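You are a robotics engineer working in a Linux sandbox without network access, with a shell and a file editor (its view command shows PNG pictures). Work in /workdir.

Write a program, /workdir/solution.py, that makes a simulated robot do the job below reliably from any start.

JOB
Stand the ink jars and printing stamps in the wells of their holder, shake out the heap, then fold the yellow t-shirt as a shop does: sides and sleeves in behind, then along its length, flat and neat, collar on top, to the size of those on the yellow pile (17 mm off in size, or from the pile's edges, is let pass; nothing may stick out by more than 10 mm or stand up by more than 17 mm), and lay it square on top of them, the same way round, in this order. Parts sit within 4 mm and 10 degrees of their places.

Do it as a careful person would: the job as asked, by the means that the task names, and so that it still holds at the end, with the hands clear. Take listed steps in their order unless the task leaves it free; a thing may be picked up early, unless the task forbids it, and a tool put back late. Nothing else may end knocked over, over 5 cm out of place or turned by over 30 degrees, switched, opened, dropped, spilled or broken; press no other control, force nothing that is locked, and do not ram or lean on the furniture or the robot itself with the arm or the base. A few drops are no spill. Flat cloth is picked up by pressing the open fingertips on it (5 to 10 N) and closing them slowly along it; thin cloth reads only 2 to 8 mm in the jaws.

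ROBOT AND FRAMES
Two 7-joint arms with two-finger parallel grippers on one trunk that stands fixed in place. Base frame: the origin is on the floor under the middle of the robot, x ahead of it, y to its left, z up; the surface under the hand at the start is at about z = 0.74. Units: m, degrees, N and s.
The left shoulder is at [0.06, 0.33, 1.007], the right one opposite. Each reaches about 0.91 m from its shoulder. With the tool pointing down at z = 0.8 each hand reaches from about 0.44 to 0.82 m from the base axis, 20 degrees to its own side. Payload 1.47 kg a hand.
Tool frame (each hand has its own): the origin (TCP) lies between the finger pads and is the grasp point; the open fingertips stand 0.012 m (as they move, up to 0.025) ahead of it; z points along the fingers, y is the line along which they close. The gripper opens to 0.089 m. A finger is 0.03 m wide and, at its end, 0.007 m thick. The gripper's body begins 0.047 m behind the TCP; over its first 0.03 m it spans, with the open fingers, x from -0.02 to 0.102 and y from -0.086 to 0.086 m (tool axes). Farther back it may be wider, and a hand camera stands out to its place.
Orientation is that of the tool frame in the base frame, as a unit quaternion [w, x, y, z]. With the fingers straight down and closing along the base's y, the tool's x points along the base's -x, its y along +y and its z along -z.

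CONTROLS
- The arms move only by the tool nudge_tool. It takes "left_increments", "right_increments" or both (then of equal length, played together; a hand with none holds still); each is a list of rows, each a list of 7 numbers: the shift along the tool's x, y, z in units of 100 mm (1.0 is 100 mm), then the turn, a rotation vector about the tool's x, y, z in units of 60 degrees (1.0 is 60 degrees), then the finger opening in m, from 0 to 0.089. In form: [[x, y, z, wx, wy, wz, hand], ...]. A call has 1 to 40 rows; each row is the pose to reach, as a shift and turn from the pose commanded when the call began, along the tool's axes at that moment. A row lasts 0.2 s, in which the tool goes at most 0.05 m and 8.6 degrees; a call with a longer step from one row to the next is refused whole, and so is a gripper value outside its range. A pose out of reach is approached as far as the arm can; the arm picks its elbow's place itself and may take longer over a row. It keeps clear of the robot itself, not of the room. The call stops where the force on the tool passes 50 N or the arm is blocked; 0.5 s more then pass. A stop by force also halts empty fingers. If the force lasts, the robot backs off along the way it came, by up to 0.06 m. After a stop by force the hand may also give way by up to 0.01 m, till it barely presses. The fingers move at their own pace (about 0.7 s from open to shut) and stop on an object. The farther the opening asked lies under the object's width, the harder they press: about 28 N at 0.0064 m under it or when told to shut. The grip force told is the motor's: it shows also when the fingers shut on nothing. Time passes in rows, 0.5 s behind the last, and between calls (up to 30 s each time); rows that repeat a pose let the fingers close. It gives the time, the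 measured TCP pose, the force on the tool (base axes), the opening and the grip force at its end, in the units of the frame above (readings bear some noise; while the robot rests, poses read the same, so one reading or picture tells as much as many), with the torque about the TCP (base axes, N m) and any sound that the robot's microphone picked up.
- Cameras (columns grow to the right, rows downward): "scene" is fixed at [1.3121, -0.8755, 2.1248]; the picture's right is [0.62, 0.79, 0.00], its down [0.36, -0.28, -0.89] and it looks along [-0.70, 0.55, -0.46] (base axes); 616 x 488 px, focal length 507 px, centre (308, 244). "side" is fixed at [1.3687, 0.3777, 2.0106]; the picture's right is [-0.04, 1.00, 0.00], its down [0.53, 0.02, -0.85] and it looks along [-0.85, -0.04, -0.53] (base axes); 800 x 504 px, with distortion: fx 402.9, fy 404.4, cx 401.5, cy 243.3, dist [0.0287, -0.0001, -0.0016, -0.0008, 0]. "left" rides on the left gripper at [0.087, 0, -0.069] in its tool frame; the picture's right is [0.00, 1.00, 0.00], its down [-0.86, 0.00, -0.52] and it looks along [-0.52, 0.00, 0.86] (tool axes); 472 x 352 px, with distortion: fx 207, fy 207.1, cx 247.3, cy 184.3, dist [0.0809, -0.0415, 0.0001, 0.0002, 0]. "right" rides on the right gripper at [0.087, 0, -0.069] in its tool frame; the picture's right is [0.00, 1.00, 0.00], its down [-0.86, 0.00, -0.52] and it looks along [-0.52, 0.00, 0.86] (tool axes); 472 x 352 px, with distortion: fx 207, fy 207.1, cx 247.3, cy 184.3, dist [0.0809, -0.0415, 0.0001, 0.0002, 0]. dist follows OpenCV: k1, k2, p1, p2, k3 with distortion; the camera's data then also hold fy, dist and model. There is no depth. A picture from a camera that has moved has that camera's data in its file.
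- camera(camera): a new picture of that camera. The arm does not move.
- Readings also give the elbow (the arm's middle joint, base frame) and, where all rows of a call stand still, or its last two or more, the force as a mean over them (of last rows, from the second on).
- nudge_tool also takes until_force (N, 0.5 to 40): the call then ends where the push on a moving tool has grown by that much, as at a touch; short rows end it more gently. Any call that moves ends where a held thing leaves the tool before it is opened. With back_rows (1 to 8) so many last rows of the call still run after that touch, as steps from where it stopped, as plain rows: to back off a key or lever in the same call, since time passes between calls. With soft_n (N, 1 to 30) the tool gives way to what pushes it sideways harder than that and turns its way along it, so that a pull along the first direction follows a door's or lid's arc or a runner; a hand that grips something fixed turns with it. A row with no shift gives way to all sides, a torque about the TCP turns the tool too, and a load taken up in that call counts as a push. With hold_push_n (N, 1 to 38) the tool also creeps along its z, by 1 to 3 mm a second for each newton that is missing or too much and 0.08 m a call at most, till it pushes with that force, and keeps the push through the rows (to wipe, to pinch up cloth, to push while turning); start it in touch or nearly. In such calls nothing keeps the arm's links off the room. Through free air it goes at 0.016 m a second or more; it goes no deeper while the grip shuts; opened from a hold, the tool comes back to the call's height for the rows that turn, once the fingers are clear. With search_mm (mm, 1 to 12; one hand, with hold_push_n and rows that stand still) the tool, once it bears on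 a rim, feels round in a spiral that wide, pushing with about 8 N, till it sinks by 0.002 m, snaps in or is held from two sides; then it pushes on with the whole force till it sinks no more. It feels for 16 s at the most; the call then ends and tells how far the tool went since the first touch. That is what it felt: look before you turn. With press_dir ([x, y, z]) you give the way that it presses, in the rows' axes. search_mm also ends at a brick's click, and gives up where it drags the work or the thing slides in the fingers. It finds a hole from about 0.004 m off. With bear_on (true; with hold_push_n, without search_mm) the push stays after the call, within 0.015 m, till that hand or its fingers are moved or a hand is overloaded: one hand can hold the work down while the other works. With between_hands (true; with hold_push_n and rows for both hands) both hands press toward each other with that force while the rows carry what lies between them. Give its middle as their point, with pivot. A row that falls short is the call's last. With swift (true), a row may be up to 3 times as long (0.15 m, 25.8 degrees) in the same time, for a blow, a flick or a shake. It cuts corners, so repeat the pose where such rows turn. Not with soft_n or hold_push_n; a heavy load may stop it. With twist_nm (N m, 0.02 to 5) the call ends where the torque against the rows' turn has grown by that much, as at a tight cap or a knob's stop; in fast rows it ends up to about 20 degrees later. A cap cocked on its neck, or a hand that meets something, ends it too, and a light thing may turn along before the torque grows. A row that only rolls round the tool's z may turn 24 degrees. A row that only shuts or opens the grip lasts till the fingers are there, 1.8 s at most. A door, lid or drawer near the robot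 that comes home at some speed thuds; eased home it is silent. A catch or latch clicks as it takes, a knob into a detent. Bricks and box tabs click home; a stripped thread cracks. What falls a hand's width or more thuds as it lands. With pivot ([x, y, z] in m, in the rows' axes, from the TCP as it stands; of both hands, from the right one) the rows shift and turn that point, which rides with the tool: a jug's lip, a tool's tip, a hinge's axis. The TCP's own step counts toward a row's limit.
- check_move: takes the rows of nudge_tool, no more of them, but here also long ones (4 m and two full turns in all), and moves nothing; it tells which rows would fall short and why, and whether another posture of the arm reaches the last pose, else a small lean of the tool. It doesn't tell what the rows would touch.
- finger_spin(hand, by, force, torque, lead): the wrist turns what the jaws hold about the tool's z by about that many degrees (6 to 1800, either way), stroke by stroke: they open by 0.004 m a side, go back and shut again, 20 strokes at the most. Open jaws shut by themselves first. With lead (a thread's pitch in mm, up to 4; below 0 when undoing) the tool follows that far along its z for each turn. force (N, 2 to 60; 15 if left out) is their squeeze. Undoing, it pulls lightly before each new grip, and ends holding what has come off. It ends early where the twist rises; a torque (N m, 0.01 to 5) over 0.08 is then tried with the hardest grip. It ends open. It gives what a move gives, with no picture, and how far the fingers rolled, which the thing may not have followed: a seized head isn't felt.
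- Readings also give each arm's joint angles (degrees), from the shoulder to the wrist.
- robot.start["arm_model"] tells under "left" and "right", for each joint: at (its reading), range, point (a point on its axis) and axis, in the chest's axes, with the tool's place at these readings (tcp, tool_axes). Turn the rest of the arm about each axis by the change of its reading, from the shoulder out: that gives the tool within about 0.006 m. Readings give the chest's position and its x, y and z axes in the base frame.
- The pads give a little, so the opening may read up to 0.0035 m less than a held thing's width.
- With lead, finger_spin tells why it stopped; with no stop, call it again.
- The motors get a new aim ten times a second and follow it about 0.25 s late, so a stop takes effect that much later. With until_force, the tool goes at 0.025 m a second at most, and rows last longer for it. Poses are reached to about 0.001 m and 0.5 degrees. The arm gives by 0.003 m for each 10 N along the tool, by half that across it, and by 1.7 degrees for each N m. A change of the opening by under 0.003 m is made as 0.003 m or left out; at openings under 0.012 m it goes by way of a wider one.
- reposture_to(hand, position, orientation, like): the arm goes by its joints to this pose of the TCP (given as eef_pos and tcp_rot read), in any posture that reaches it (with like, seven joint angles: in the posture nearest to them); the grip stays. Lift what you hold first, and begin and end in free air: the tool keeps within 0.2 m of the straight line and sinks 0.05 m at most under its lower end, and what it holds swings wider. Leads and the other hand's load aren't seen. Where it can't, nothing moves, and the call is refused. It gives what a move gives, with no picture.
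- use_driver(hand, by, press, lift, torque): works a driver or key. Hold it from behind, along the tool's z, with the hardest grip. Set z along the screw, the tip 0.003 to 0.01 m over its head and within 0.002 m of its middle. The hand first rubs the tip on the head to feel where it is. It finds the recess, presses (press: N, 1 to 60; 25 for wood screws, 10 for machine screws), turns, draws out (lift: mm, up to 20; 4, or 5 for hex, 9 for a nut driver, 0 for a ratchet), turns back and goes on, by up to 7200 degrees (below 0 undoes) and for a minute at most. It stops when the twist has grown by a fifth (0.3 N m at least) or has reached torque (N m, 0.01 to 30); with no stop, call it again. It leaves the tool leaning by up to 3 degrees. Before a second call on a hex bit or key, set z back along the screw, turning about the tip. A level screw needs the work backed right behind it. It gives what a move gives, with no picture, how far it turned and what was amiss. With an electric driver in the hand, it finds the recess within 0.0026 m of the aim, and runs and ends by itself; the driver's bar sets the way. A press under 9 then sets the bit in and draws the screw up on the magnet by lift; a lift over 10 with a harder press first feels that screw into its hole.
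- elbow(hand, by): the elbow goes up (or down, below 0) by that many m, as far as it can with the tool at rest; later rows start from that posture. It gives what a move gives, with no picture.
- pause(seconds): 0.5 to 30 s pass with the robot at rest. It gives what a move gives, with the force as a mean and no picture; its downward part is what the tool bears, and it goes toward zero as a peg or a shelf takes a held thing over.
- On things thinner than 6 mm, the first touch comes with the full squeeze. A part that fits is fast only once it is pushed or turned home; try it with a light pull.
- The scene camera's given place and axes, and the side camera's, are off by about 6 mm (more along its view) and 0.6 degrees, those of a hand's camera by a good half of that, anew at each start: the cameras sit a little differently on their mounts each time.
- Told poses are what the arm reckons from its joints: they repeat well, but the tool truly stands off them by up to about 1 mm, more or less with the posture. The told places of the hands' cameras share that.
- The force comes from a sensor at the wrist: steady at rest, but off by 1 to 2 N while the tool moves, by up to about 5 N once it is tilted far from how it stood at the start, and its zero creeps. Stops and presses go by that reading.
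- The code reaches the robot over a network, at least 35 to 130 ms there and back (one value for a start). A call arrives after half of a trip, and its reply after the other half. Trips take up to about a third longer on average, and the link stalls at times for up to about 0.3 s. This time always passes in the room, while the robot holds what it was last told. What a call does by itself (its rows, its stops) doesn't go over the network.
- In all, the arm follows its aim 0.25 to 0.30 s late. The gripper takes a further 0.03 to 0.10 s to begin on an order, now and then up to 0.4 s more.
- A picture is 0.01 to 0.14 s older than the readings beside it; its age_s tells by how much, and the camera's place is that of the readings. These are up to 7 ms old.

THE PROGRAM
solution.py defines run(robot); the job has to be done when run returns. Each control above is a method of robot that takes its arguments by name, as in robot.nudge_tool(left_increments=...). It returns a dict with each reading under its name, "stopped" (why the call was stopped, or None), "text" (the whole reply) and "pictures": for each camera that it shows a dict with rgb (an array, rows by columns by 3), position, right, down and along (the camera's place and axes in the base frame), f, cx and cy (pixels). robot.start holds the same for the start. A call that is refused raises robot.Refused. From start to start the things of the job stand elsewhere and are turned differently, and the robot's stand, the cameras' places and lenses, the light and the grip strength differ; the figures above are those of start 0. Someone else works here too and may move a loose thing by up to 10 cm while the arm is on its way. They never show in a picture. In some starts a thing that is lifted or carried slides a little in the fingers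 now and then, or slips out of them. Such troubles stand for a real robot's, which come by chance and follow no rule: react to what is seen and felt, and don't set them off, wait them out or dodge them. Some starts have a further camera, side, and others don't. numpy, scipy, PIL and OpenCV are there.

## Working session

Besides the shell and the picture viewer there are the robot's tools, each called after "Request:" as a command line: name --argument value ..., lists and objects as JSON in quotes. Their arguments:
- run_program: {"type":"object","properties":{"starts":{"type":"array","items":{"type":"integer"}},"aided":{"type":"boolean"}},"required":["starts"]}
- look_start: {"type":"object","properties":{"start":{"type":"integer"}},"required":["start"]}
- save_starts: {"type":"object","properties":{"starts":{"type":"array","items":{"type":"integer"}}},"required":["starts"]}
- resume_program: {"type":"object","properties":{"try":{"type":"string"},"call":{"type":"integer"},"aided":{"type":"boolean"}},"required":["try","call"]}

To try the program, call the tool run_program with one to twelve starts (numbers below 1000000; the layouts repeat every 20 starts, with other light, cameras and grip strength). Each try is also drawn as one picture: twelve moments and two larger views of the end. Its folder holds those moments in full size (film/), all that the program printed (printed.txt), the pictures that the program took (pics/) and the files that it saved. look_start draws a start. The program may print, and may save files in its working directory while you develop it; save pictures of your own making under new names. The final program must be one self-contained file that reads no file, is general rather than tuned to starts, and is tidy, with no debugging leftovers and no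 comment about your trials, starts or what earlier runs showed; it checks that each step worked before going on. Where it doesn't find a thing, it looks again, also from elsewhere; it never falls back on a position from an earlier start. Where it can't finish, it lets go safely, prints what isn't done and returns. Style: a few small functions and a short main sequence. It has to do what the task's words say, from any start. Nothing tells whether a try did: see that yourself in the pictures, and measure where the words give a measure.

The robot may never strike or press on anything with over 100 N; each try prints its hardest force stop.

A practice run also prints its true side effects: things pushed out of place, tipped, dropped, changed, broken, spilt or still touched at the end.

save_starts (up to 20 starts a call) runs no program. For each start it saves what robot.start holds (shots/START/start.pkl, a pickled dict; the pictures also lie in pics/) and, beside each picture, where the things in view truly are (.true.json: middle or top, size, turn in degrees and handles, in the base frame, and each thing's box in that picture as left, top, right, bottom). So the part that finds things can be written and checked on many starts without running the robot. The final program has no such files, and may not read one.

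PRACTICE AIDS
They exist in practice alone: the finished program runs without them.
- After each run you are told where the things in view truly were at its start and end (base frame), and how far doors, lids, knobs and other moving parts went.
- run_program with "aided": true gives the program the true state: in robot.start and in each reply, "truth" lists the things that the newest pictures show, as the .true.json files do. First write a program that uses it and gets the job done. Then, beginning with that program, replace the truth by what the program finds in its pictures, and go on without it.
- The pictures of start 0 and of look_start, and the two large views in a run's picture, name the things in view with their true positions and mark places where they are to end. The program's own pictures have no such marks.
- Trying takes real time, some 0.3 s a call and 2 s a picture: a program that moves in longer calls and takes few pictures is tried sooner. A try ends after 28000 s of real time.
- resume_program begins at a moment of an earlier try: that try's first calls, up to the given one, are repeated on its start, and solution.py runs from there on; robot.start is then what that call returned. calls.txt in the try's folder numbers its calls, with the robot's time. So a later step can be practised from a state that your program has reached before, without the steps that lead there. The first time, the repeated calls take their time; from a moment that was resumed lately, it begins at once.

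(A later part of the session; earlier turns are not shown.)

View /workdir/v/m.png

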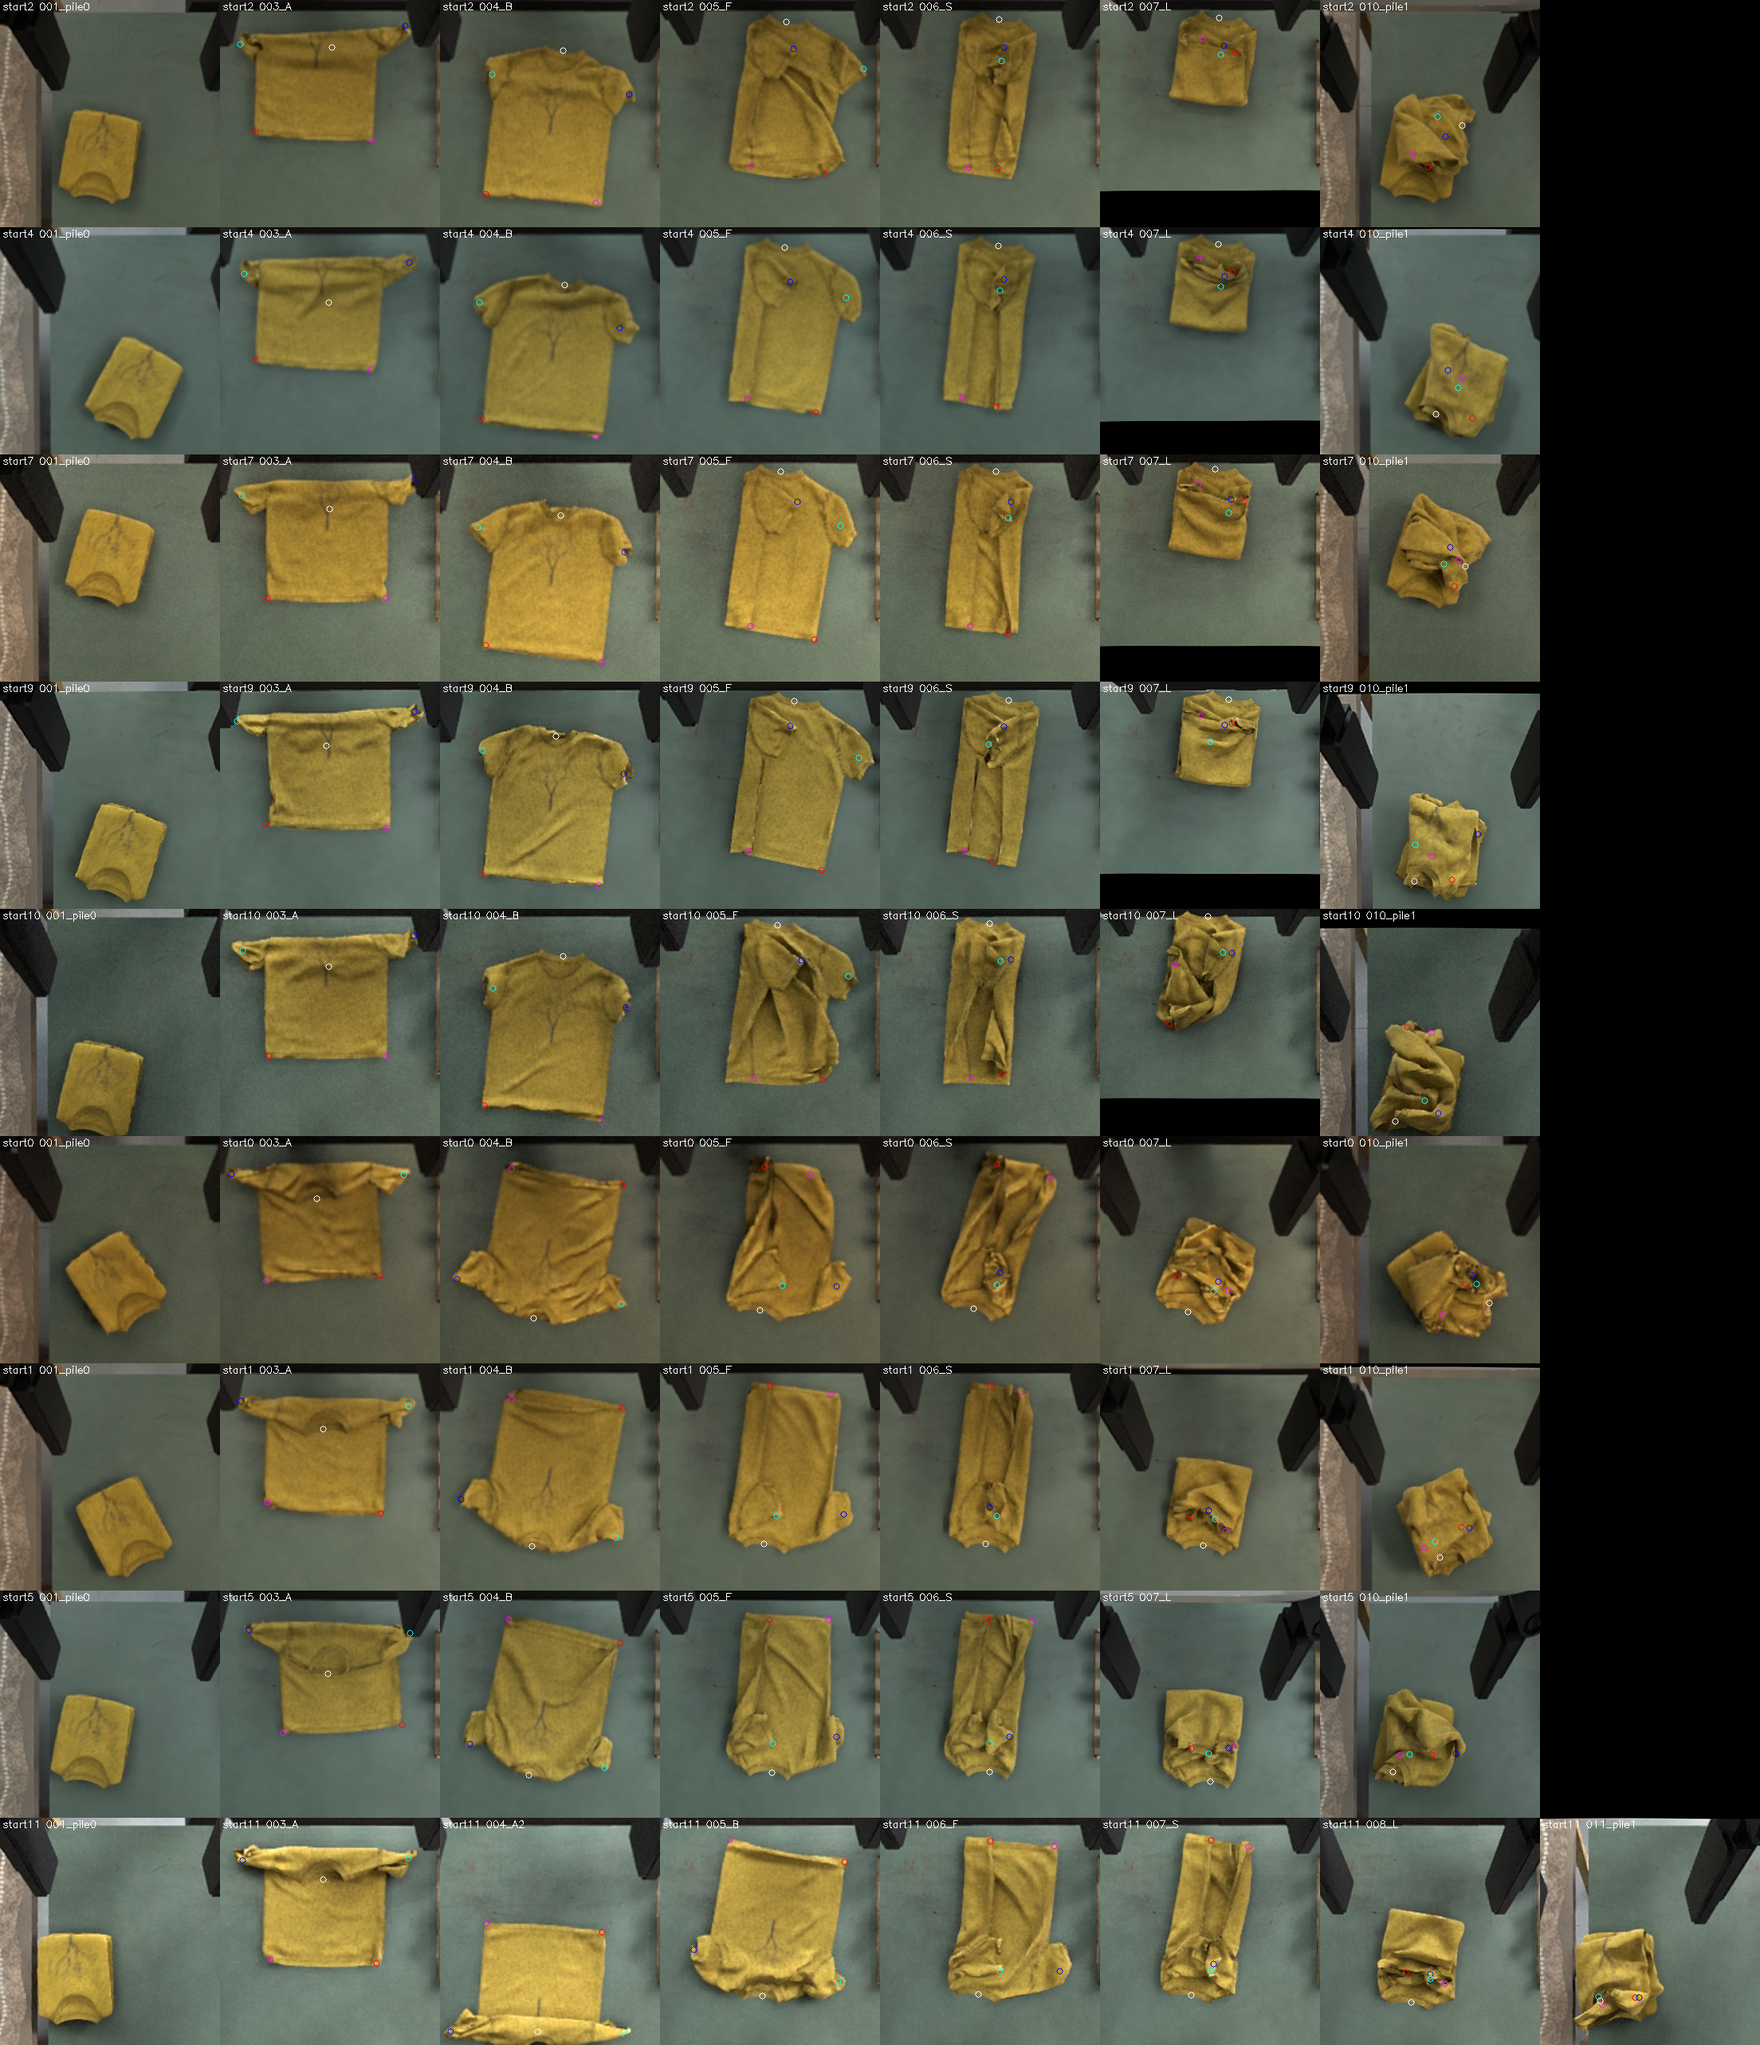

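```bash
cd /workdir; ls; ls dev runs | head -150; cat dev/c1_motion.py
```

```text
dev
pics
runs
shots
solution.py
start0
v
dev:
base.py
c1_motion.py
c2_vision.py
c3_cloth.py
d0_dev.py
e1.py
e2.py
e3.py
e4.py
e5.py
kin.py
load.py
m2.py
m3.py
mk.py
mock.py
mont.py
old_c3_007.py
omont.py

runs:
002_start0
003_start0
004_start1
004_start2
004_start3
004_start4
004_start5
004_start6
005_start0
005_start1
005_start2
005_start3
005_start7
005_start8
006_start0
006_start1
006_start10
006_start11
006_start2
006_start3
006_start4
006_start5
006_start6
006_start7
006_start8
006_start9
007_start0
007_start10
007_start12
007_start14
007_start15
007_start18
007_start19
007_start2
007_start4
007_start7
007_start8
007_start9
008_start0
008_start1
008_start10
008_start11
008_start2
008_start3
008_start4
008_start5
008_start6
008_start7
008_start8
008_start9
009_start0
009_start1
009_start10
009_start11
009_start2
009_start3
009_start4
009_start5
009_start6
009_start7
009_start8
009_start9
import cv2
import numpy as np
from scipy.ndimage import gaussian_filter1d, map_coordinates
from scipy.optimize import least_squares
from scipy.spatial.transform import Rotation
from scipy.stats import theilslopes

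TABLE = 0.74
OPEN = 0.089
HEM = 0.313
HANDS = ("left", "right")
SIDE = {"left": 1, "right": -1}
SHOULDER = {"left": np.array([0.06, 0.33, 1.007]), "right": np.array([0.06, -0.33, 1.007])}


class Trouble(Exception):
    """A step did not go as planned."""


# ---------------------------------------------------------------- geometry

def unit(v):
    return np.asarray(v, float) / np.linalg.norm(v)


def ray(degrees):
    return np.array([np.cos(np.radians(degrees)), np.sin(np.radians(degrees))])


def heading(v):
    return float(np.degrees(np.arctan2(v[1], v[0])))


def wrap(angle, span=360):
    return (angle + span / 2) % span - span / 2


def at(xy, z):
    return np.array([xy[0], xy[1], z], float)


def outward(hand, point):
    """Heading from the hand's shoulder to a point."""
    return heading(np.asarray(point)[:2] - SHOULDER[hand][:2])


def nearest_yaw(hand, point, yaw, span=360):
    """The yaw, give or take whole spans, that is farthest from the wrist's end stops."""
    return outward(hand, point) + wrap(yaw - outward(hand, point), span)


# ---------------------------------------------------------------- motion
# A hand's pose is a dict: tip (the lowest point of the fingers, under their middle), yaw (the
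# heading of its camera side), lean (degrees by which the fingers swing along x and y) and grip.

def tool_rotation(yaw, lean):
    return Rotation.from_rotvec([lean[1], -lean[0], 0], degrees=True) * Rotation.from_euler("xz", [180, yaw], degrees=True)


def tip_offset(rotation, grip):
    """From the TCP to the tip."""
    axes = rotation.as_matrix()
    length = np.sqrt(0.055 ** 2 - max(grip / 2 - 0.009, 0) ** 2) - 0.03
    return axes[:, 2] * length - [0, 0, 0.013 * abs(axes[2, 0]) + (grip / 2 + 0.005) * abs(axes[2, 1])]


def lean_to_reach(hand, tip, lean=(0, 0)):
    """The wanted lean, with as much added outwards or inwards as the arm needs to reach the tip."""
    leans = np.asarray(lean) + np.outer(np.arange(0, 70, 0.25), [1, -1]).reshape(-1, 1) * ray(outward(hand, tip))
    tilt = np.radians(np.linalg.norm(leans, axis=1, keepdims=True))
    fingers = np.hstack([np.radians(leans) * np.sinc(tilt / np.pi), -np.cos(tilt)])
    wrist = tip - 0.271 * fingers - SHOULDER[hand]
    span = np.hypot((wrist * fingers).sum(1), np.linalg.norm(np.cross(wrist, fingers), axis=1) - 0.076)
    return leans[np.argmin(np.abs(span - span.clip(0.17, 0.618)))]


class Arms:
    def __init__(self, robot):
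        self.robot = robot
        self.state = robot.start
        self.grip = {hand: self.felt_grip(hand) for hand in HANDS}

    def felt_grip(self, hand):
        return 0.0 if self.state[hand + "_grip_force"] > 5 else min(OPEN, self.gap(hand))

    def gap(self, hand):
        return self.state[hand + "_finger_gap"]

    def force(self, hand):
        return np.array(self.state[hand + "_ft_force"], float)

    def tcp(self, hand):
        return np.array(self.state[hand + "_eef_pos"], float), Rotation.from_quat(np.roll(self.state[hand + "_tcp_rot"], -1))

    def pose(self, hand):
        position, rotation = self.tcp(hand)
        fingers = rotation.apply([0, 0, 1])
        lean = ray(heading(fingers)) * np.degrees(np.arctan2(np.hypot(*fingers[:2]), -fingers[2]))
        yaw = heading((rotation.inv() * tool_rotation(0, lean)).apply([1, 0, 0]))
        wound = outward(hand, position) + SIDE[hand] * self.state[hand + "_joint angles"][6]
        return dict(tip=position + tip_offset(rotation, self.grip[hand]), yaw=wound + wrap(yaw - wound), lean=lean, grip=self.grip[hand])

    def plan(self, legs, step, turn):
        """Rows of (TCP, rotation, grip) for each hand. A leg maps hands to the parts of their poses that change."""
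        now = {hand: self.pose(hand) for leg in legs for hand in leg if hand in HANDS}
        rows = {hand: [] for hand in now}
        for leg in legs:
            goal = {hand: {key: np.asarray(value, float) for key, value in {**now[hand], **leg.get(hand, {})}.items()} for hand in now}

            def between(hand, share):
                tip, yaw, lean, grip = (now[hand][key] + share * (goal[hand][key] - now[hand][key]) for key in ("tip", "yaw", "lean", "grip"))
                rotation = tool_rotation(yaw, lean_to_reach(hand, tip, lean))
                return tip - tip_offset(rotation, grip), rotation, float(np.clip(grip, 0, OPEN))

            shares = np.linspace(0, 1, 13)
            cost = np.full(12, leg.get("rows", 1) / 12.01)
            for hand in now:
                path = [between(hand, share) for share in shares]
                cost = np.maximum(cost, [max(np.linalg.norm(b[0] - a[0]) / leg.get("step", step), np.degrees((a[1].inv() * b[1]).magnitude()) / turn)
                                         for a, b in zip(path, path[1:])])
            total = np.append(0, np.cumsum(cost))
            for share in np.interp(np.linspace(0, total[-1], int(np.ceil(total[-1])) + 1)[1:], total, shares):
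                for hand in now:
                    rows[hand].append(between(hand, share))
            now = goal
        return rows

    def send(self, rows, **options):
        """Plays the rows; each call's rows count from where the tools then are, and long steps are split."""
        limit = 3 if options.get("swift") else 1
        while rows[next(iter(rows))]:
            start = {hand: self.tcp(hand) for hand in rows}
            last, tables = dict(start), {hand: [] for hand in rows}
            while all(rows.values()) and all(len(table) < 40 for table in tables.values()):
                size = max(max(np.linalg.norm(rows[hand][0][0] - last[hand][0]) / 0.049, np.degrees((last[hand][1].inv() * rows[hand][0][1]).magnitude()) / 8.4) for hand in rows)
                share = 1 / np.ceil(max(size / limit, 1))
                for hand, (origin, axes) in start.items():
                    (position, rotation), (goal, turned, grip) = last[hand][:2], rows[hand].pop(0) if share == 1 else rows[hand][0]
                    last[hand] = position + share * (goal - position), rotation * Rotation.from_rotvec(share * (rotation.inv() * turned).as_rotvec()), grip
                    tables[hand].append([*axes.inv().apply(last[hand][0] - origin) * 10, *(axes.inv() * last[hand][1]).as_rotvec(degrees=True) / 60, grip])
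            self.state = self.robot.nudge_tool(**{hand + "_increments": np.array(table).tolist() for hand, table in tables.items()}, **options)
            stopped = self.state["stopped"]
            short = any(np.linalg.norm(self.tcp(hand)[0] - last[hand][0]) > 0.012 for hand in rows)
            for hand in rows:
                self.grip[hand] = last[hand][2] if not (stopped or short) else self.felt_grip(hand)
            if stopped and "until_force" in options and "changed by" in stopped:
                return True
            if stopped or short:
                raise Trouble(stopped or "an arm fell short of its goal")
        return False

    def go(self, hand, tip, yaw, lean=(0, 0), shoulder=20):
        """Takes the empty hand through free air to a pose, with its elbow up and a little outwards."""
        rotation = tool_rotation(yaw, lean_to_reach(hand, np.asarray(tip, float), lean))
        inward = -SIDE[hand] * outward(hand, tip)
        posture = [inward - 25, shoulder, 25, 120, -10, 50, wrap(SIDE[hand] * yaw + inward)]
        try:
            self.state = self.robot.reposture_to(hand=hand, position=(tip - tip_offset(rotation, self.grip[hand])).tolist(),
                                                 orientation=np.roll(rotation.as_quat(), 1).tolist(), like=posture)
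        except self.robot.Refused as refusal:
            log("REFUSED", refusal)
            self.move({hand: dict(tip=tip, yaw=nearest_yaw(hand, tip, yaw), lean=lean)})

    def move(self, *legs, step=0.044, turn=7.5, **options):
        return self.send(self.plan(legs, step, turn), **options)

    def picture(self, hand):
        return self.robot.camera(camera=hand)["pictures"][hand]
```

```bash
cd /workdir; cat dev/c2_vision.py; cat dev/c3_cloth.py
```

```text
# ---------------------------------------------------------------- seeing

CORNER, CELL, CELLS = np.array([0.1, -0.95]), 0.002, (420, 680)


def project(picture, points):
    """Pixels (column, row) of points in the base frame."""
    offset = np.asarray(points, float) - picture["position"]
    depth = np.maximum(offset @ picture["along"], 1e-3)
    x, y = offset @ picture["right"] / depth, offset @ picture["down"] / depth
    k1, k2, p1, p2, k3 = picture.get("dist", np.zeros(5))
    r2 = np.minimum(x * x + y * y, 2.4)
    radial = 1 + k1 * r2 + k2 * r2 ** 2 + k3 * r2 ** 3
    return np.stack([picture["cx"] + picture["f"] * (x * radial + 2 * p1 * x * y + p2 * (r2 + 2 * x * x)),
                     picture["cy"] + picture.get("fy", picture["f"]) * (y * radial + p1 * (r2 + 2 * y * y) + 2 * p2 * x * y)], -1)


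def colours(picture, xy, z):
    """What the picture shows at a grid of places on the level plane at height z."""
    pixels = project(picture, np.dstack([xy, np.full(xy.shape[:2], z)])).astype(np.float32)
    return cv2.remap(picture["rgb"].astype(np.float32), pixels, None, cv2.INTER_LINEAR)


def top_view(picture, z):
    return colours(picture, CORNER + CELL * np.indices(CELLS).transpose(1, 2, 0), z)


class Patch:
    """A yellow patch as seen from above."""

    def __init__(self, mask):
        mask = mask.astype(np.uint8)
        rim = max(cv2.findContours(mask, cv2.RETR_EXTERNAL, cv2.CHAIN_APPROX_NONE)[0], key=len)
        cv2.drawContours(mask, [rim], 0, 1, -1)
        self.rim = CORNER + CELL * rim[:, 0, ::-1]
        self.points = CORNER + CELL * np.argwhere(mask)
        self.centre = self.points.mean(0)
        self.area = mask.sum() * CELL ** 2
        inside, outside = (cv2.distanceTransform(m, cv2.DIST_L2, 5) for m in (mask, 1 - mask))
        self.field = cv2.GaussianBlur(np.where(mask, 0.5 - inside, outside - 0.5).astype(np.float32), (0, 0), 1) * CELL

    def distance(self, points):
        """How far the points lie outside the patch."""
        return map_coordinates(self.field, ((np.asarray(points) - CORNER) / CELL).T, order=1, mode="nearest")


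def yellow_patches(picture, z):
    red, green, blue = cv2.GaussianBlur(top_view(picture, z), (0, 0), 0.8).transpose(2, 0, 1)
    yellow = (red - blue > 0.42 * red + 4) & (green > 0.55 * red) & (green - blue > 0.35 * green)
    if yellow.any():
        yellow &= red - blue > 0.42 * np.median((red - blue)[yellow])
    count, labels, stats, _ = cv2.connectedComponentsWithStats(cv2.morphologyEx(yellow.astype(np.uint8), cv2.MORPH_OPEN, np.ones((3, 3))))
    return [Patch(labels == k) for k in range(1, count) if stats[k, 4] * CELL ** 2 > 0.012]


class Frame:
    """Flat coordinates on the table: v runs along a heading, u to the left of it."""

    def __init__(self, origin, course):
        self.origin, self.course = np.asarray(origin, float), course
        self.along, self.left = ray(course), ray(course + 90)

    def xy(self, u, v):
        return self.origin + np.multiply.outer(u, self.left) + np.multiply.outer(v, self.along)

    def uv(self, points):
        return (points - self.origin) @ self.left, (points - self.origin) @ self.along


def find_hem(patch):
    """Fits the hem and the body's two sides to the outline: a frame at the hem's middle, its width and the misfit."""
    across, up = np.linspace(-0.45, 0.45, 16), np.linspace(0.02, 0.19, 10)

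    def misfit(guess):
        frame, width = Frame(guess[:2], np.degrees(guess[2])), guess[3]
        outline = np.vstack([frame.xy(across * width, 0 * across), frame.xy(0 * up + width / 2, up), frame.xy(0 * up - width / 2, up)])
        beyond = frame.xy(1.3 * across * width, 0 * across - 0.025)
        return np.concatenate([patch.distance(outline), np.minimum(patch.distance(beyond) - 0.015, 0), [0.5 * (width - HEM)]])

    hull = cv2.approxPolyDP(cv2.convexHull(patch.rim.astype(np.float32)), 0.012, True)[:, 0].astype(float)
    fits = []
    for a, b in zip(hull, np.roll(hull, 1, 0)):
        course = heading(b - a) + 90
        course += 180 * (ray(course) @ (patch.centre - a) < 0)
        if np.linalg.norm(b - a) > 0.1:
            fits.append(least_squares(misfit, [*(a + b) / 2, np.radians(course), HEM], loss="soft_l1", f_scale=0.004, max_nfev=25).x)
    if not fits:
        return None, 0, 1
    best = min(fits, key=lambda fit: np.abs(misfit(fit)).mean())
    return Frame(best[:2], wrap(np.degrees(best[2]))), best[3], np.abs(misfit(best)).mean()


def print_strength(picture, frame):
    """How clearly the stem of the chest print, a greyer line up the middle of the front, shows."""
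    u, v = np.meshgrid(np.arange(-0.07, 0.07, CELL), np.arange(0.15, 0.27, CELL))
    red, green, blue = cv2.GaussianBlur(colours(picture, frame.xy(u, v), TABLE + 0.005), (0, 0), 1).transpose(2, 0, 1)
    yellowness = cv2.blur((red - blue) / (red + green + blue + 1), (1, 21))
    return float((1 - yellowness[:, 14:-14] / np.minimum(yellowness[:, 8:-20], yellowness[:, 20:-8]).clip(0.05)).max())


def find_neck(patch, frame):
    """Where the middle of the neck lies across the frame: the notch between the two highest points of the outline."""
    u, v = frame.uv(patch.points)
    columns = np.arange(-0.13, 0.1301, CELL)
    top = gaussian_filter1d([v[abs(u - column) < CELL].max(initial=0) for column in columns], 1.5)
    middles = np.arange(-0.04, 0.0401, CELL)
    score = sum(weight * np.interp(middles + side * offset, columns, top) for side in (1, -1) for offset, weight in ((0.01, -0.5), (0.028, -0.5), (0.05, 2), (0.072, -1)))
    return float(middles[score.argmax()]), float(score.max())

# ---------------------------------------------------------------- handling cloth

PARKED = {"left": np.array([0.4, 0.26, 1.0]), "right": np.array([0.42, -0.5, 1.0])}
LEFTWARD = np.array([-0.5, 1])
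LENGTH, WIDTH = 0.425, 0.189
BENCH = Frame((0.43, -0.185), -8)


def rise(arms, height=0.88):
    return {hand: dict(tip=at(arms.pose(hand)["tip"], max(arms.pose(hand)["tip"][2], height))) for hand in HANDS}


def look(arms, xy=(0.42, -0.21), height=1.23):
    arms.move(rise(arms), dict(right=dict(grip=OPEN)))
    if np.linalg.norm(arms.pose("left")["tip"] - PARKED["left"]) > 0.02:
        arms.go("left", PARKED["left"], 0, shoulder=-20)
    arms.go("right", at(xy, height), 0, (25, 0), shoulder=-20)
    return arms.picture("right")


def nearest_patch(picture, xy, z=TABLE + 0.005):
    return min(yellow_patches(picture, z), key=lambda patch: np.linalg.norm(patch.centre - xy))


def share_out(places):
    """Gives each of two places to the hand on its side."""
    return dict(zip(HANDS, sorted(places, key=lambda place: -place[0] @ LEFTWARD)))


def pinch(arms, grips, span, thickness=0.002, meet=0.0, poses=None):
    """grips: hand -> (place of one fingertip, direction to the other). They meet that share of the span from the first."""
    tools = {hand: {"yaw": nearest_yaw(hand, place, heading(out) + 90, 180), "lean": (0, 0), **(poses or {}).get(hand, {})} for hand, (place, out) in grips.items()}

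    def over(z):
        return {hand: dict(tip=at(place + out * span / 2, TABLE + z), grip=span, **tools[hand]) for hand, (place, out) in grips.items()}

    for hand in reversed(grips):
        arms.go(hand, over(0.13)[hand]["tip"], **tools[hand])
    arms.move({hand: {**pose, "yaw": arms.pose(hand)["yaw"]} for hand, pose in over(3 * thickness + 0.03).items()})
    rest = {hand: arms.force(hand)[2] for hand in grips}
    arms.move({hand: dict(tip=pose["tip"]) for hand, pose in over(thickness).items()}, step=0.012)
    for _ in range(8):
        missing = {hand: 7 - arms.force(hand)[2] + rest[hand] for hand in grips}
        if max(map(abs, missing.values())) < 2:
            break
        arms.move({hand: dict(tip=arms.pose(hand)["tip"] - [0, 0, 0.00045 * missing[hand]]) for hand in grips})
    tips = {hand: arms.pose(hand)["tip"] for hand in grips}

    def closed(gap):
        return {hand: dict(tip=tips[hand] + at(out * (span - gap) * (meet - 0.5), 0), grip=gap) for hand, (place, out) in grips.items()}

    arms.move({**closed(0.013), "rows": int((span - 0.013) / 0.006)}, {hand: {**pose, "grip": 0} for hand, pose in closed(0.005).items()}, {hand: {} for hand in grips})
    if min(arms.gap(hand) for hand in grips) < 0.001:
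        raise Trouble("a pinch took no cloth")


def let_go(arms, ways, sweep):
    """Opens, and brushes the pinched edge flat. ways: hand -> the direction in which the edge is to fall."""
    tips = {hand: arms.pose(hand)["tip"] for hand in ways}

    def leg(shift, lift):
        return {hand: dict(tip=tips[hand] + at(way * shift, lift), grip=0.03) for hand, way in ways.items()}

    arms.move({**leg(0.011, 0), "rows": 2}, {**leg(0.011 + sweep, 0.001), "step": 0.015}, leg(0.012 + sweep, 0.05))


def apart(arms):
    return float(np.linalg.norm(arms.pose("left")["tip"] - arms.pose("right")["tip"]))


def pair(frame, v, z, width):
    across = frame.left * np.sign(frame.left @ LEFTWARD)
    splay = np.clip((0.26 - width) * 150, 0, 18) * across
    return {hand: dict(tip=at(frame.xy(0, v) + SIDE[hand] * across * width / 2, TABLE + z), lean=-SIDE[hand] * splay) for hand in HANDS}


def hang_and_lay(arms, frame, hang, widest=None, shakes=2, drag=0.0, low=0.009):
    """Both hands hold an edge: lifts it, shakes the cloth and draws it out flat, ending at the frame's origin."""
    width = apart(arms)
    high = pair(frame, hang / 2, hang + 0.05, width if widest is None else min(width, widest - 0.06))
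    for hand in HANDS:
        high[hand]["yaw"] = arms.pose(hand)["yaw"] + wrap(frame.course + 90 - arms.pose(hand)["yaw"], 180)
    arms.move(rise(arms, 0.82), high)
    if widest:
        arms.move(pair(frame, hang / 2, hang + 0.05, widest), step=0.006, until_force=P.get("taut", 1.8))
        width = apart(arms) - 0.003
        log("taut", round(width, 3))
    if shakes:
        arms.move(*(pair(frame, hang / 2, hang + z, width) for z in (0.12, 0.015) * shakes), step=0.12, swift=True)
    arms.move(pair(frame, hang - 0.01 + drag, hang + 0.02, width), {"rows": 3}, pair(frame, hang - 0.025 + drag, hang - 0.025, width),
              pair(frame, 0.045, 0.035, width), pair(frame, 0, low, width - 0.002), step=0.036)


def sleeve_frame(near):
    return Frame((0.27, -0.2), 0) if near else Frame((0.73, -0.22), 180)


def spread_by_tips(arms, patch):
    """Takes the two ends of the heap that lie farthest apart, and lays it out by them."""
    hull = cv2.convexHull(patch.rim.astype(np.float32))[:, 0].astype(float)
    distances = np.linalg.norm(hull[:, None] - hull[None], axis=2)
    ends = hull[list(np.unravel_index(distances.argmax(), distances.shape))]
    outs = [unit(end - patch.points[np.linalg.norm(patch.points - end, axis=1) < 0.04].mean(0)) for end in ends]
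    pinch(arms, share_out([(end - out * 0.031, out) for end, out in zip(ends, outs)]), 0.04, 0.002, 0.5)
    hang_and_lay(arms, sleeve_frame(True), 0.33, 0.56)
    let_go(arms, {hand: -sleeve_frame(True).along for hand in HANDS}, 0.01)


def spread_by_sleeves(arms, patch, frame, near):
    """Takes the shirt again by the upper edges of the sleeves' ends."""
    u, v = frame.uv(patch.points)
    places = []
    for side in (1, -1):
        end = (side * u).max() - 0.024
        places.append((frame.xy(side * end, v[abs(side * u - end) < 0.01].max() - 0.038), frame.along))
    pinch(arms, share_out(places), 0.03, 0.003, 0.5)
    hang_and_lay(arms, sleeve_frame(near), 0.33, 0.56)
    let_go(arms, {hand: -sleeve_frame(near).along for hand in HANDS}, 0.005)


def take_hem(arms, frame, width, bite=0.036, span=0.028):
    pinch(arms, share_out([(frame.xy(side * (width / 2 - 0.024), bite), -frame.along) for side in (1, -1)]), span)


def unroll(arms, patch, frame, width, height):
    """Draws the shirt away by its hem until the yoke, which lies folded under it, has rolled out."""
    u, v = frame.uv(patch.points)
    fold = np.median([v[abs(u - column) < 0.003].max() for column in np.arange(-0.08, 0.08, 0.01)])
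    log("fold", round(fold, 3))
    take_hem(arms, frame, width)
    width, collar, reach = apart(arms), 2 * fold - LENGTH, LENGTH - 0.036 + P.get("extra", 0.01)
    height = min(height, fold - 0.05)
    arms.move(pair(frame, fold - np.sqrt((fold - 0.036) ** 2 - (height / 2) ** 2), height / 2, width), pair(frame, fold - np.sqrt((fold - 0.036) ** 2 - height ** 2), height, width),
              pair(frame, collar - np.sqrt(reach ** 2 - height ** 2), height, width), pair(frame, collar - np.sqrt(reach ** 2 - height ** 2 / 4), height / 2, width),
              pair(frame, collar - reach, 0.009, width), step=0.025)
    let_go(arms, {hand: -frame.along for hand in HANDS}, 0.02)


def fold_first_side(arms, patch, frame):
    """The shirt lies face up. Lifts it by the fold line of one side and lays it face down, with that side on top."""
    side = np.sign(frame.left[1])
    u, v = frame.uv(patch.points)
    line = WIDTH / 2 - 0.002
    neck, score = find_neck(patch, frame)
    shoulder = v[abs(side * (u - neck) - line) < 0.008].max() - 0.022
    log("shoulder", round(shoulder, 3), "neck", round(neck, 3), round(score, 3))
    pinch(arms, share_out([(frame.xy(middle + side * (line - 0.016), place), side * frame.left) for middle, place in ((0, 0.02), (neck, shoulder))]), 0.032, 0.002, 0.3)
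    laid = Frame(BENCH.xy(-WIDTH / 2 + 0.012, 0), BENCH.course + 90)
    hang_and_lay(arms, laid, 0.33, apart(arms) + 0.012 if P.get("ff_taut") else None, P.get("ff_shakes", 1))
    let_go(arms, {hand: -laid.along for hand in HANDS}, 0.0)
    course = BENCH.course + (0 if side > 0 else 180)
    return Frame(BENCH.origin - ray(course) * 0.205, course), side


def along_edge(patch, frame, side):
    """Sets the frame by the straight, folded edge on that side and by the hem."""
    for _ in range(2):
        u, v = frame.uv(patch.points)
        rows = np.arange(v.min() + 0.03, v.max() - 0.06, 0.01)
        slope, offset = theilslopes([(side * u[abs(v - row) < 0.002]).max() for row in rows], rows, method="joint")[:2]
        frame = Frame(frame.xy(side * (offset - 0.001 - WIDTH / 2), 0), frame.course + side * np.degrees(np.arctan(slope)))
    u, v = frame.uv(patch.points)
    return Frame(frame.xy(0, np.median([v[abs(u - column) < 0.002].min() for column in np.arange(-0.06, 0.06, 0.01)]) + 0.001), frame.course)


def fold_over(arms, moves, way, land):
    """moves: hand -> how far it is to go. The edge goes up over the fold line and is drawn down flat."""
    tips = {hand: arms.pose(hand)["tip"] for hand in moves}
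    arms.move(*({hand: dict(tip=tips[hand] + at(way * travel * share, land * share + travel * lift)) for hand, travel in moves.items()}
                for share, lift in ((0.08, 0.2), (0.3, 0.42), (0.5, 0.47), (0.75, 0.28), (0.93, 0.08), (1, 0))), step=0.028)
    let_go(arms, {hand: way for hand in moves}, 0.02)


def fold_second_side(arms, patch, frame, side):
    u, v = frame.uv(patch.points)
    u = u * side
    cuff = np.where(v > 0.2, u * 0.9 - v * 0.44, -1)
    end = (cuff > cuff.max() - 0.015) & (u > u.max() - 0.06)
    sleeve = (v[end].min() + v[end].max()) / 2 + 0.01 if end.any() else v[u.argmax()]
    spots = [(u[abs(v - place) < 0.008].max() - inset, place) for place, inset in ((0.022, 0.034), (sleeve, 0.04))]
    log("second", np.round(spots, 3).tolist())
    grips = share_out([(frame.xy(side * a, b), side * frame.left) for a, b in spots])
    pinch(arms, grips, 0.027)
    fold_over(arms, {hand: 2 * (side * frame.uv(place)[0] - WIDTH / 2) + P.get("over", 0.01) for hand, (place, out) in grips.items()}, -side * frame.left, 0.008)


def extent(patch, frame):
    """The patch's sides and ends in the frame: least and greatest u, least and greatest v."""
    u, v = frame.uv(patch.points)
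    rows = np.arange(v.min() + 0.03, v.max() - 0.04, 0.01)
    low, high = (np.median([pick(u[abs(v - row) < 0.003]) for row in rows]) for pick in (np.min, np.max))
    columns = np.arange(low + 0.02, high - 0.02, 0.005)
    return low + 0.002, high - 0.002, np.percentile([v[abs(u - c) < 0.003].min() for c in columns], 20) + 0.002, np.percentile([v[abs(u - c) < 0.003].max() for c in columns], 90) - 0.002


def fold_length(arms, patch, frame):
    u0, u1, v0, v1 = extent(patch, frame)
    log("strip", np.round([u0, u1, v0, v1], 3))
    grips = share_out([(frame.xy(u, v0 + 0.036), -frame.along) for u in (u0 + 0.024, u1 - 0.024)])
    across = unit(grips["left"][0] - grips["right"][0])
    pinch(arms, grips, 0.03, 0.003, poses={hand: dict(yaw=nearest_yaw(hand, grips[hand][0], heading(SIDE[hand] * across)), lean=-SIDE[hand] * 10 * across) for hand in HANDS})
    fold_over(arms, {hand: 2 * (v1 - 0.229 - v0 - 0.036) - 0.012 for hand in HANDS}, frame.along, 0.016)
```

```bash
cd /workdir; cat dev/d0_dev.py; cat dev/e5.py; cat dev/mk.py; cat dev/omont.py; cat dev/load.py
```

```text
import pickle, time, traceback
P = {}
def log(*a):
    with open("log.txt", "a") as f: print(*a, file=f)
class Spy:
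    def __init__(s, robot):
        s.r, s.start, s.Refused, s.k, s.n, s.truth, s.all = robot, robot.start, robot.Refused, 0, 0, None, None
        global SPY; SPY = s
    def __getattr__(s, name):
        def call(**kw):
            t = time.time(); r = getattr(s.r, name)(**kw); s.k += 1
            if name == "camera":
                s.all = r.get("truth")
                for x in r.get("truth", []):
                    if x["name"] == "yellow t-shirt": s.truth = x
                    if x["name"].startswith("folded") and x["centre"][2] > 0.76: s.pile = x
                return r
            hs = [h for h in HANDS if h + "_increments" in kw or kw.get("hand") == h]
            log(f"  [{s.k} {time.time()-t:.0f}s t={r.get('t')} {(r.get('stopped') or '')[:70]}]", " ".join(f"{h[0].upper()}{np.round(r[h+'_eef_pos'],3).tolist()} g{r[h+'_finger_gap']} F{r[h+'_ft_force']} q{np.round(r[h+'_joint angles']).astype(int).tolist()}".replace(", ", ",") for h in hs))
            return r
        return call
def snap(p, name):
    SPY.n += 1; q = dict(p, call=SPY.k, all=SPY.all)
    if SPY.truth: q["truth"] = SPY.truth
    log("SNAP", SPY.n, name, "call", SPY.k, SPY.truth and SPY.truth["top_z"])
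    pickle.dump(q, open(f"shot_{SPY.n:03d}_{name}.pkl", "wb")); return p
def run(robot):
    arms = Arms(Spy(robot))
    try: body(arms, start_no(robot))
    except Exception as e:
        log(traceback.format_exc()); print("EXC", repr(e)[:150])

# second sleeve hold, hem bite, span, sweep, release height, flip-fold taut, shakes, over, transfer style
VARS = {2: (0, .036, .028, .02, .009, 0, 1, .01, 0), 4: (0, .036, .028, .02, .009, 1, 1, .01, 1), 7: (0, .026, .024, .02, .009, 0, 0, 0, 2), 8: (0, .036, .028, 0, .009, 1, 2, 0, 1),
        9: (0, .026, .024, 0, .009, 1, 0, .02, 0), 10: (0, .036, .028, .02, .009, 0, 2, .02, 3),
        0: (0, .026, .024, 0, .009, 0, 1, .01, 2), 1: (0, .026, .024, .025, .009, 1, 1, .01, 3), 3: (0, .036, .028, 0, .025, 0, 1, .01, 0), 5: (0, .022, .034, .02, .009, 1, 1, .01, 1),
        6: (0, .022, .034, 0, .009, 0, 1, .01, 2), 11: (1, .036, .028, .02, .009, 0, 1, .01, 3)}

def transfer(arms, patch, frame, pile, scoop, lean_end, bite=0.045):
    u0, u1, v0, v1 = extent(patch, frame); log("packet", np.round([u1 - u0, v1 - v0], 3))
    place, out = frame.xy(u0 + bite, (v0 + v1) / 2 + 0.005), -frame.left
    span = bite + 0.012 if scoop else bite - 0.007
    yaw = nearest_yaw("right", place, frame.course)
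    pinch(arms, {"right": (place, out)}, span, 0.007, poses={"right": dict(yaw=yaw, lean=frame.left * (9 if scoop else 0))})
    snap(arms.picture("right"), "raw")
    r = u1 - u0 - bite
    goal = Frame(pile["centre"][:2], pile["yaw"] + 90); top = 0.782
    R = lambda xy, z, **k: {"right": dict(tip=at(xy, z), **k)}
    arms.move(R(place + frame.left * r * 0.25, TABLE + r * 0.6, lean=(0, 0)), R(place + frame.left * r * 0.8, TABLE + r + 0.01), R(place + frame.left * r * 0.8, top + r + 0.05), step=0.03)
    edge = goal.xy(-(u1 - u0) / 2 + 0.005, 0.005)
    arms.move(R(edge, top + r + 0.05, yaw=goal.course), {"rows": 3})
    arms.go("left", np.array([0.42, -0.2, 0.92]), 90, (8, -45)); snap(arms.picture("left"), "raw")
    arms.move(*(R(edge + goal.left * r * s, top + 0.012 + r * z, lean=-goal.left * lean_end * k) for s, z, k in ((0.02, 0.95, 0), (0.35, 0.78, 0.2), (0.72, 0.42, 0.6), (1, 0, 1))), step=0.02)
    let_go(arms, {"right": goal.left}, 0.035)

def body(arms, n):
    again, bite, span, sweep, low, P["ff_taut"], P["ff_shakes"], P["over"], style = VARS[n]
    snap(look(arms, (0.5, -0.62), 1.1), "pile0"); pile = arms.robot.pile
    stage = "heap"
    pic = snap(look(arms, (0.33, -0.14), 1.06), stage)
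    spread_by_tips(arms, nearest_patch(pic, (0.32, -0.14)))
    def see(name, *where):
        pic = snap(look(arms, *where), name); patch = nearest_patch(pic, (0.45, -0.2))
        frame, width, misfit = find_hem(patch); face = print_strength(pic, frame)
        log(name, "misfit %.4f course %.0f width %.3f print %.3f" % (misfit, frame.course, width, face))
        return patch, frame, width
    stage = "A"
    patch, frame, width = see("A")
    near = n not in (0, 1, 3, 5, 6, 11, 13, 16, 17)
    if again:
        spread_by_sleeves(arms, patch, frame, near)
        stage = "A2"
        patch, frame, width = see("A2", (0.42 if near else 0.5, -0.21))
    take_hem(arms, frame, width, bite, span)
    goal = Frame((0.68, -0.21), 174) if near else Frame((0.28, -0.15), -10)
    hang_and_lay(arms, goal, 0.39, None, 0, 0, low)
    let_go(arms, {h: -goal.along for h in HANDS}, sweep)
    stage = "B"
    patch, frame, width = see("B", (0.46 if near else 0.42, -0.21))
    frame, side = fold_first_side(arms, patch, frame)
    stage = "F"
    patch = nearest_patch(snap(look(arms, (0.4, -0.17), 1.17), "F"), (0.45, -0.2))
    frame = along_edge(patch, frame, -side); log("F", frame.origin, frame.course)
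    fold_second_side(arms, patch, frame, side)
    stage = "S"
    patch = nearest_patch(snap(look(arms, (0.4, -0.19), 1.14), "S"), (0.45, -0.2), TABLE + 0.008)
    frame = along_edge(patch, frame, -side)
    fold_length(arms, patch, frame)
    stage = "L"
    patch = nearest_patch(snap(look(arms, frame.xy(0, 0.3), 1.06), "L"), (0.45, -0.2), TABLE + 0.012)
    transfer(arms, patch, frame, pile, style % 2, (0, 45)[style // 2])
    pc = np.array(pile["centre"][:2])
    snap(look(arms, pc - [0.03, 0], 1.08), "pile1")
    arms.go("right", at(pc + [-0.02, 0.22], 0.83), -90, (0, -50)); snap(arms.picture("right"), "raw")
import sys, pickle, glob
K={tuple(pickle.load(open(f'/workdir/shots/{i}/start.pkl','rb'))['left_eef_pos'][:2]):i for i in range(20)}
src=''.join(open(f).read()+'\n' for f in sorted(glob.glob('/workdir/dev/c[0-9]_*.py'))+['/workdir/dev/d0_dev.py']+sys.argv[1:])
src+=f"\nKEYS={K}\ndef start_no(robot):\n    p=robot.start['left_eef_pos']\n    return KEYS[min(KEYS,key=lambda k:abs(k[0]-p[0])+abs(k[1]-p[1]))]\n"
compile(src,'s','exec'); open('/workdir/solution.py','w').write(src)
import sys, glob, os
sys.path.insert(0,'/workdir/dev')
from base import *
# omont out scale rundir...  : one row per run, ortho of each shot
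out,sc=sys.argv[1],float(sys.argv[2]); pat=os.environ.get('PAT','shot*')
rows=[]
X=eval(os.environ.get('X','(0.17,0.83)')); Y=eval(os.environ.get('Y','(-0.58,0.14)')); RS=0.002/sc
for d in sys.argv[3:]:
    T=[]
    for f in sorted(glob.glob(d+'/'+pat+'.pkl')):
        p=pickle.load(open(f,'rb'))
        if p['along'][2]<-0.75 and 'raw' not in f:
            Y0=Y
            if 'pile' in f: Y=(-0.68-(Y[1]-Y[0])/2,-0.68+(Y[1]-Y[0])/2)
            im=ortho(p,z=float(os.environ.get('Z',0.745)),x=X,y=Y,res=RS)[...,::-1].copy()
            if 'truth' in p:
                t=p['truth']
                for q,c in zip(t['own_corners']+[t['neck']],[(0,0,255),(255,0,255),(255,0,0),(255,255,0),(255,255,255)]):
                    cv2.circle(im,(int((q[1]-Y[0])/RS),int((q[0]-X[0])/RS)),4,c,1)
            Y=Y0
        else: im=cv2.resize(p['rgb'][...,::-1],(len(np.arange(*Y,RS)),len(np.arange(*X,RS))),interpolation=cv2.INTER_AREA)
        cv2.putText(im,d.split('_')[-1]+' '+os.path.basename(f)[5:-4],(3,12),0,0.42,(255,255,255),1); T.append(im)
    if T: rows.append(np.hstack([t[:min(u.shape[0] for u in T)] for t in T]))
W=max(r.shape[1] for r in rows); K=int(os.environ.get('K',1))
rows=[cv2.copyMakeBorder(r,0,0,0,W-r.shape[1],0) for r in rows]
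while len(rows)%K: rows.append(rows[0]*0)
rows=[np.hstack(rows[i:i+K]) for i in range(0,len(rows),K)]; W*=K
cv2.imwrite(out,np.vstack([cv2.copyMakeBorder(r,0,0,0,W-r.shape[1],0) for r in rows]))
import glob,pickle,sys,time,os
for f in sorted(glob.glob('/workdir/dev/c[0-9]_*.py')): exec(compile(open(f).read(),f,'exec'))
def L(f): return pickle.load(open(f,'rb'))
```

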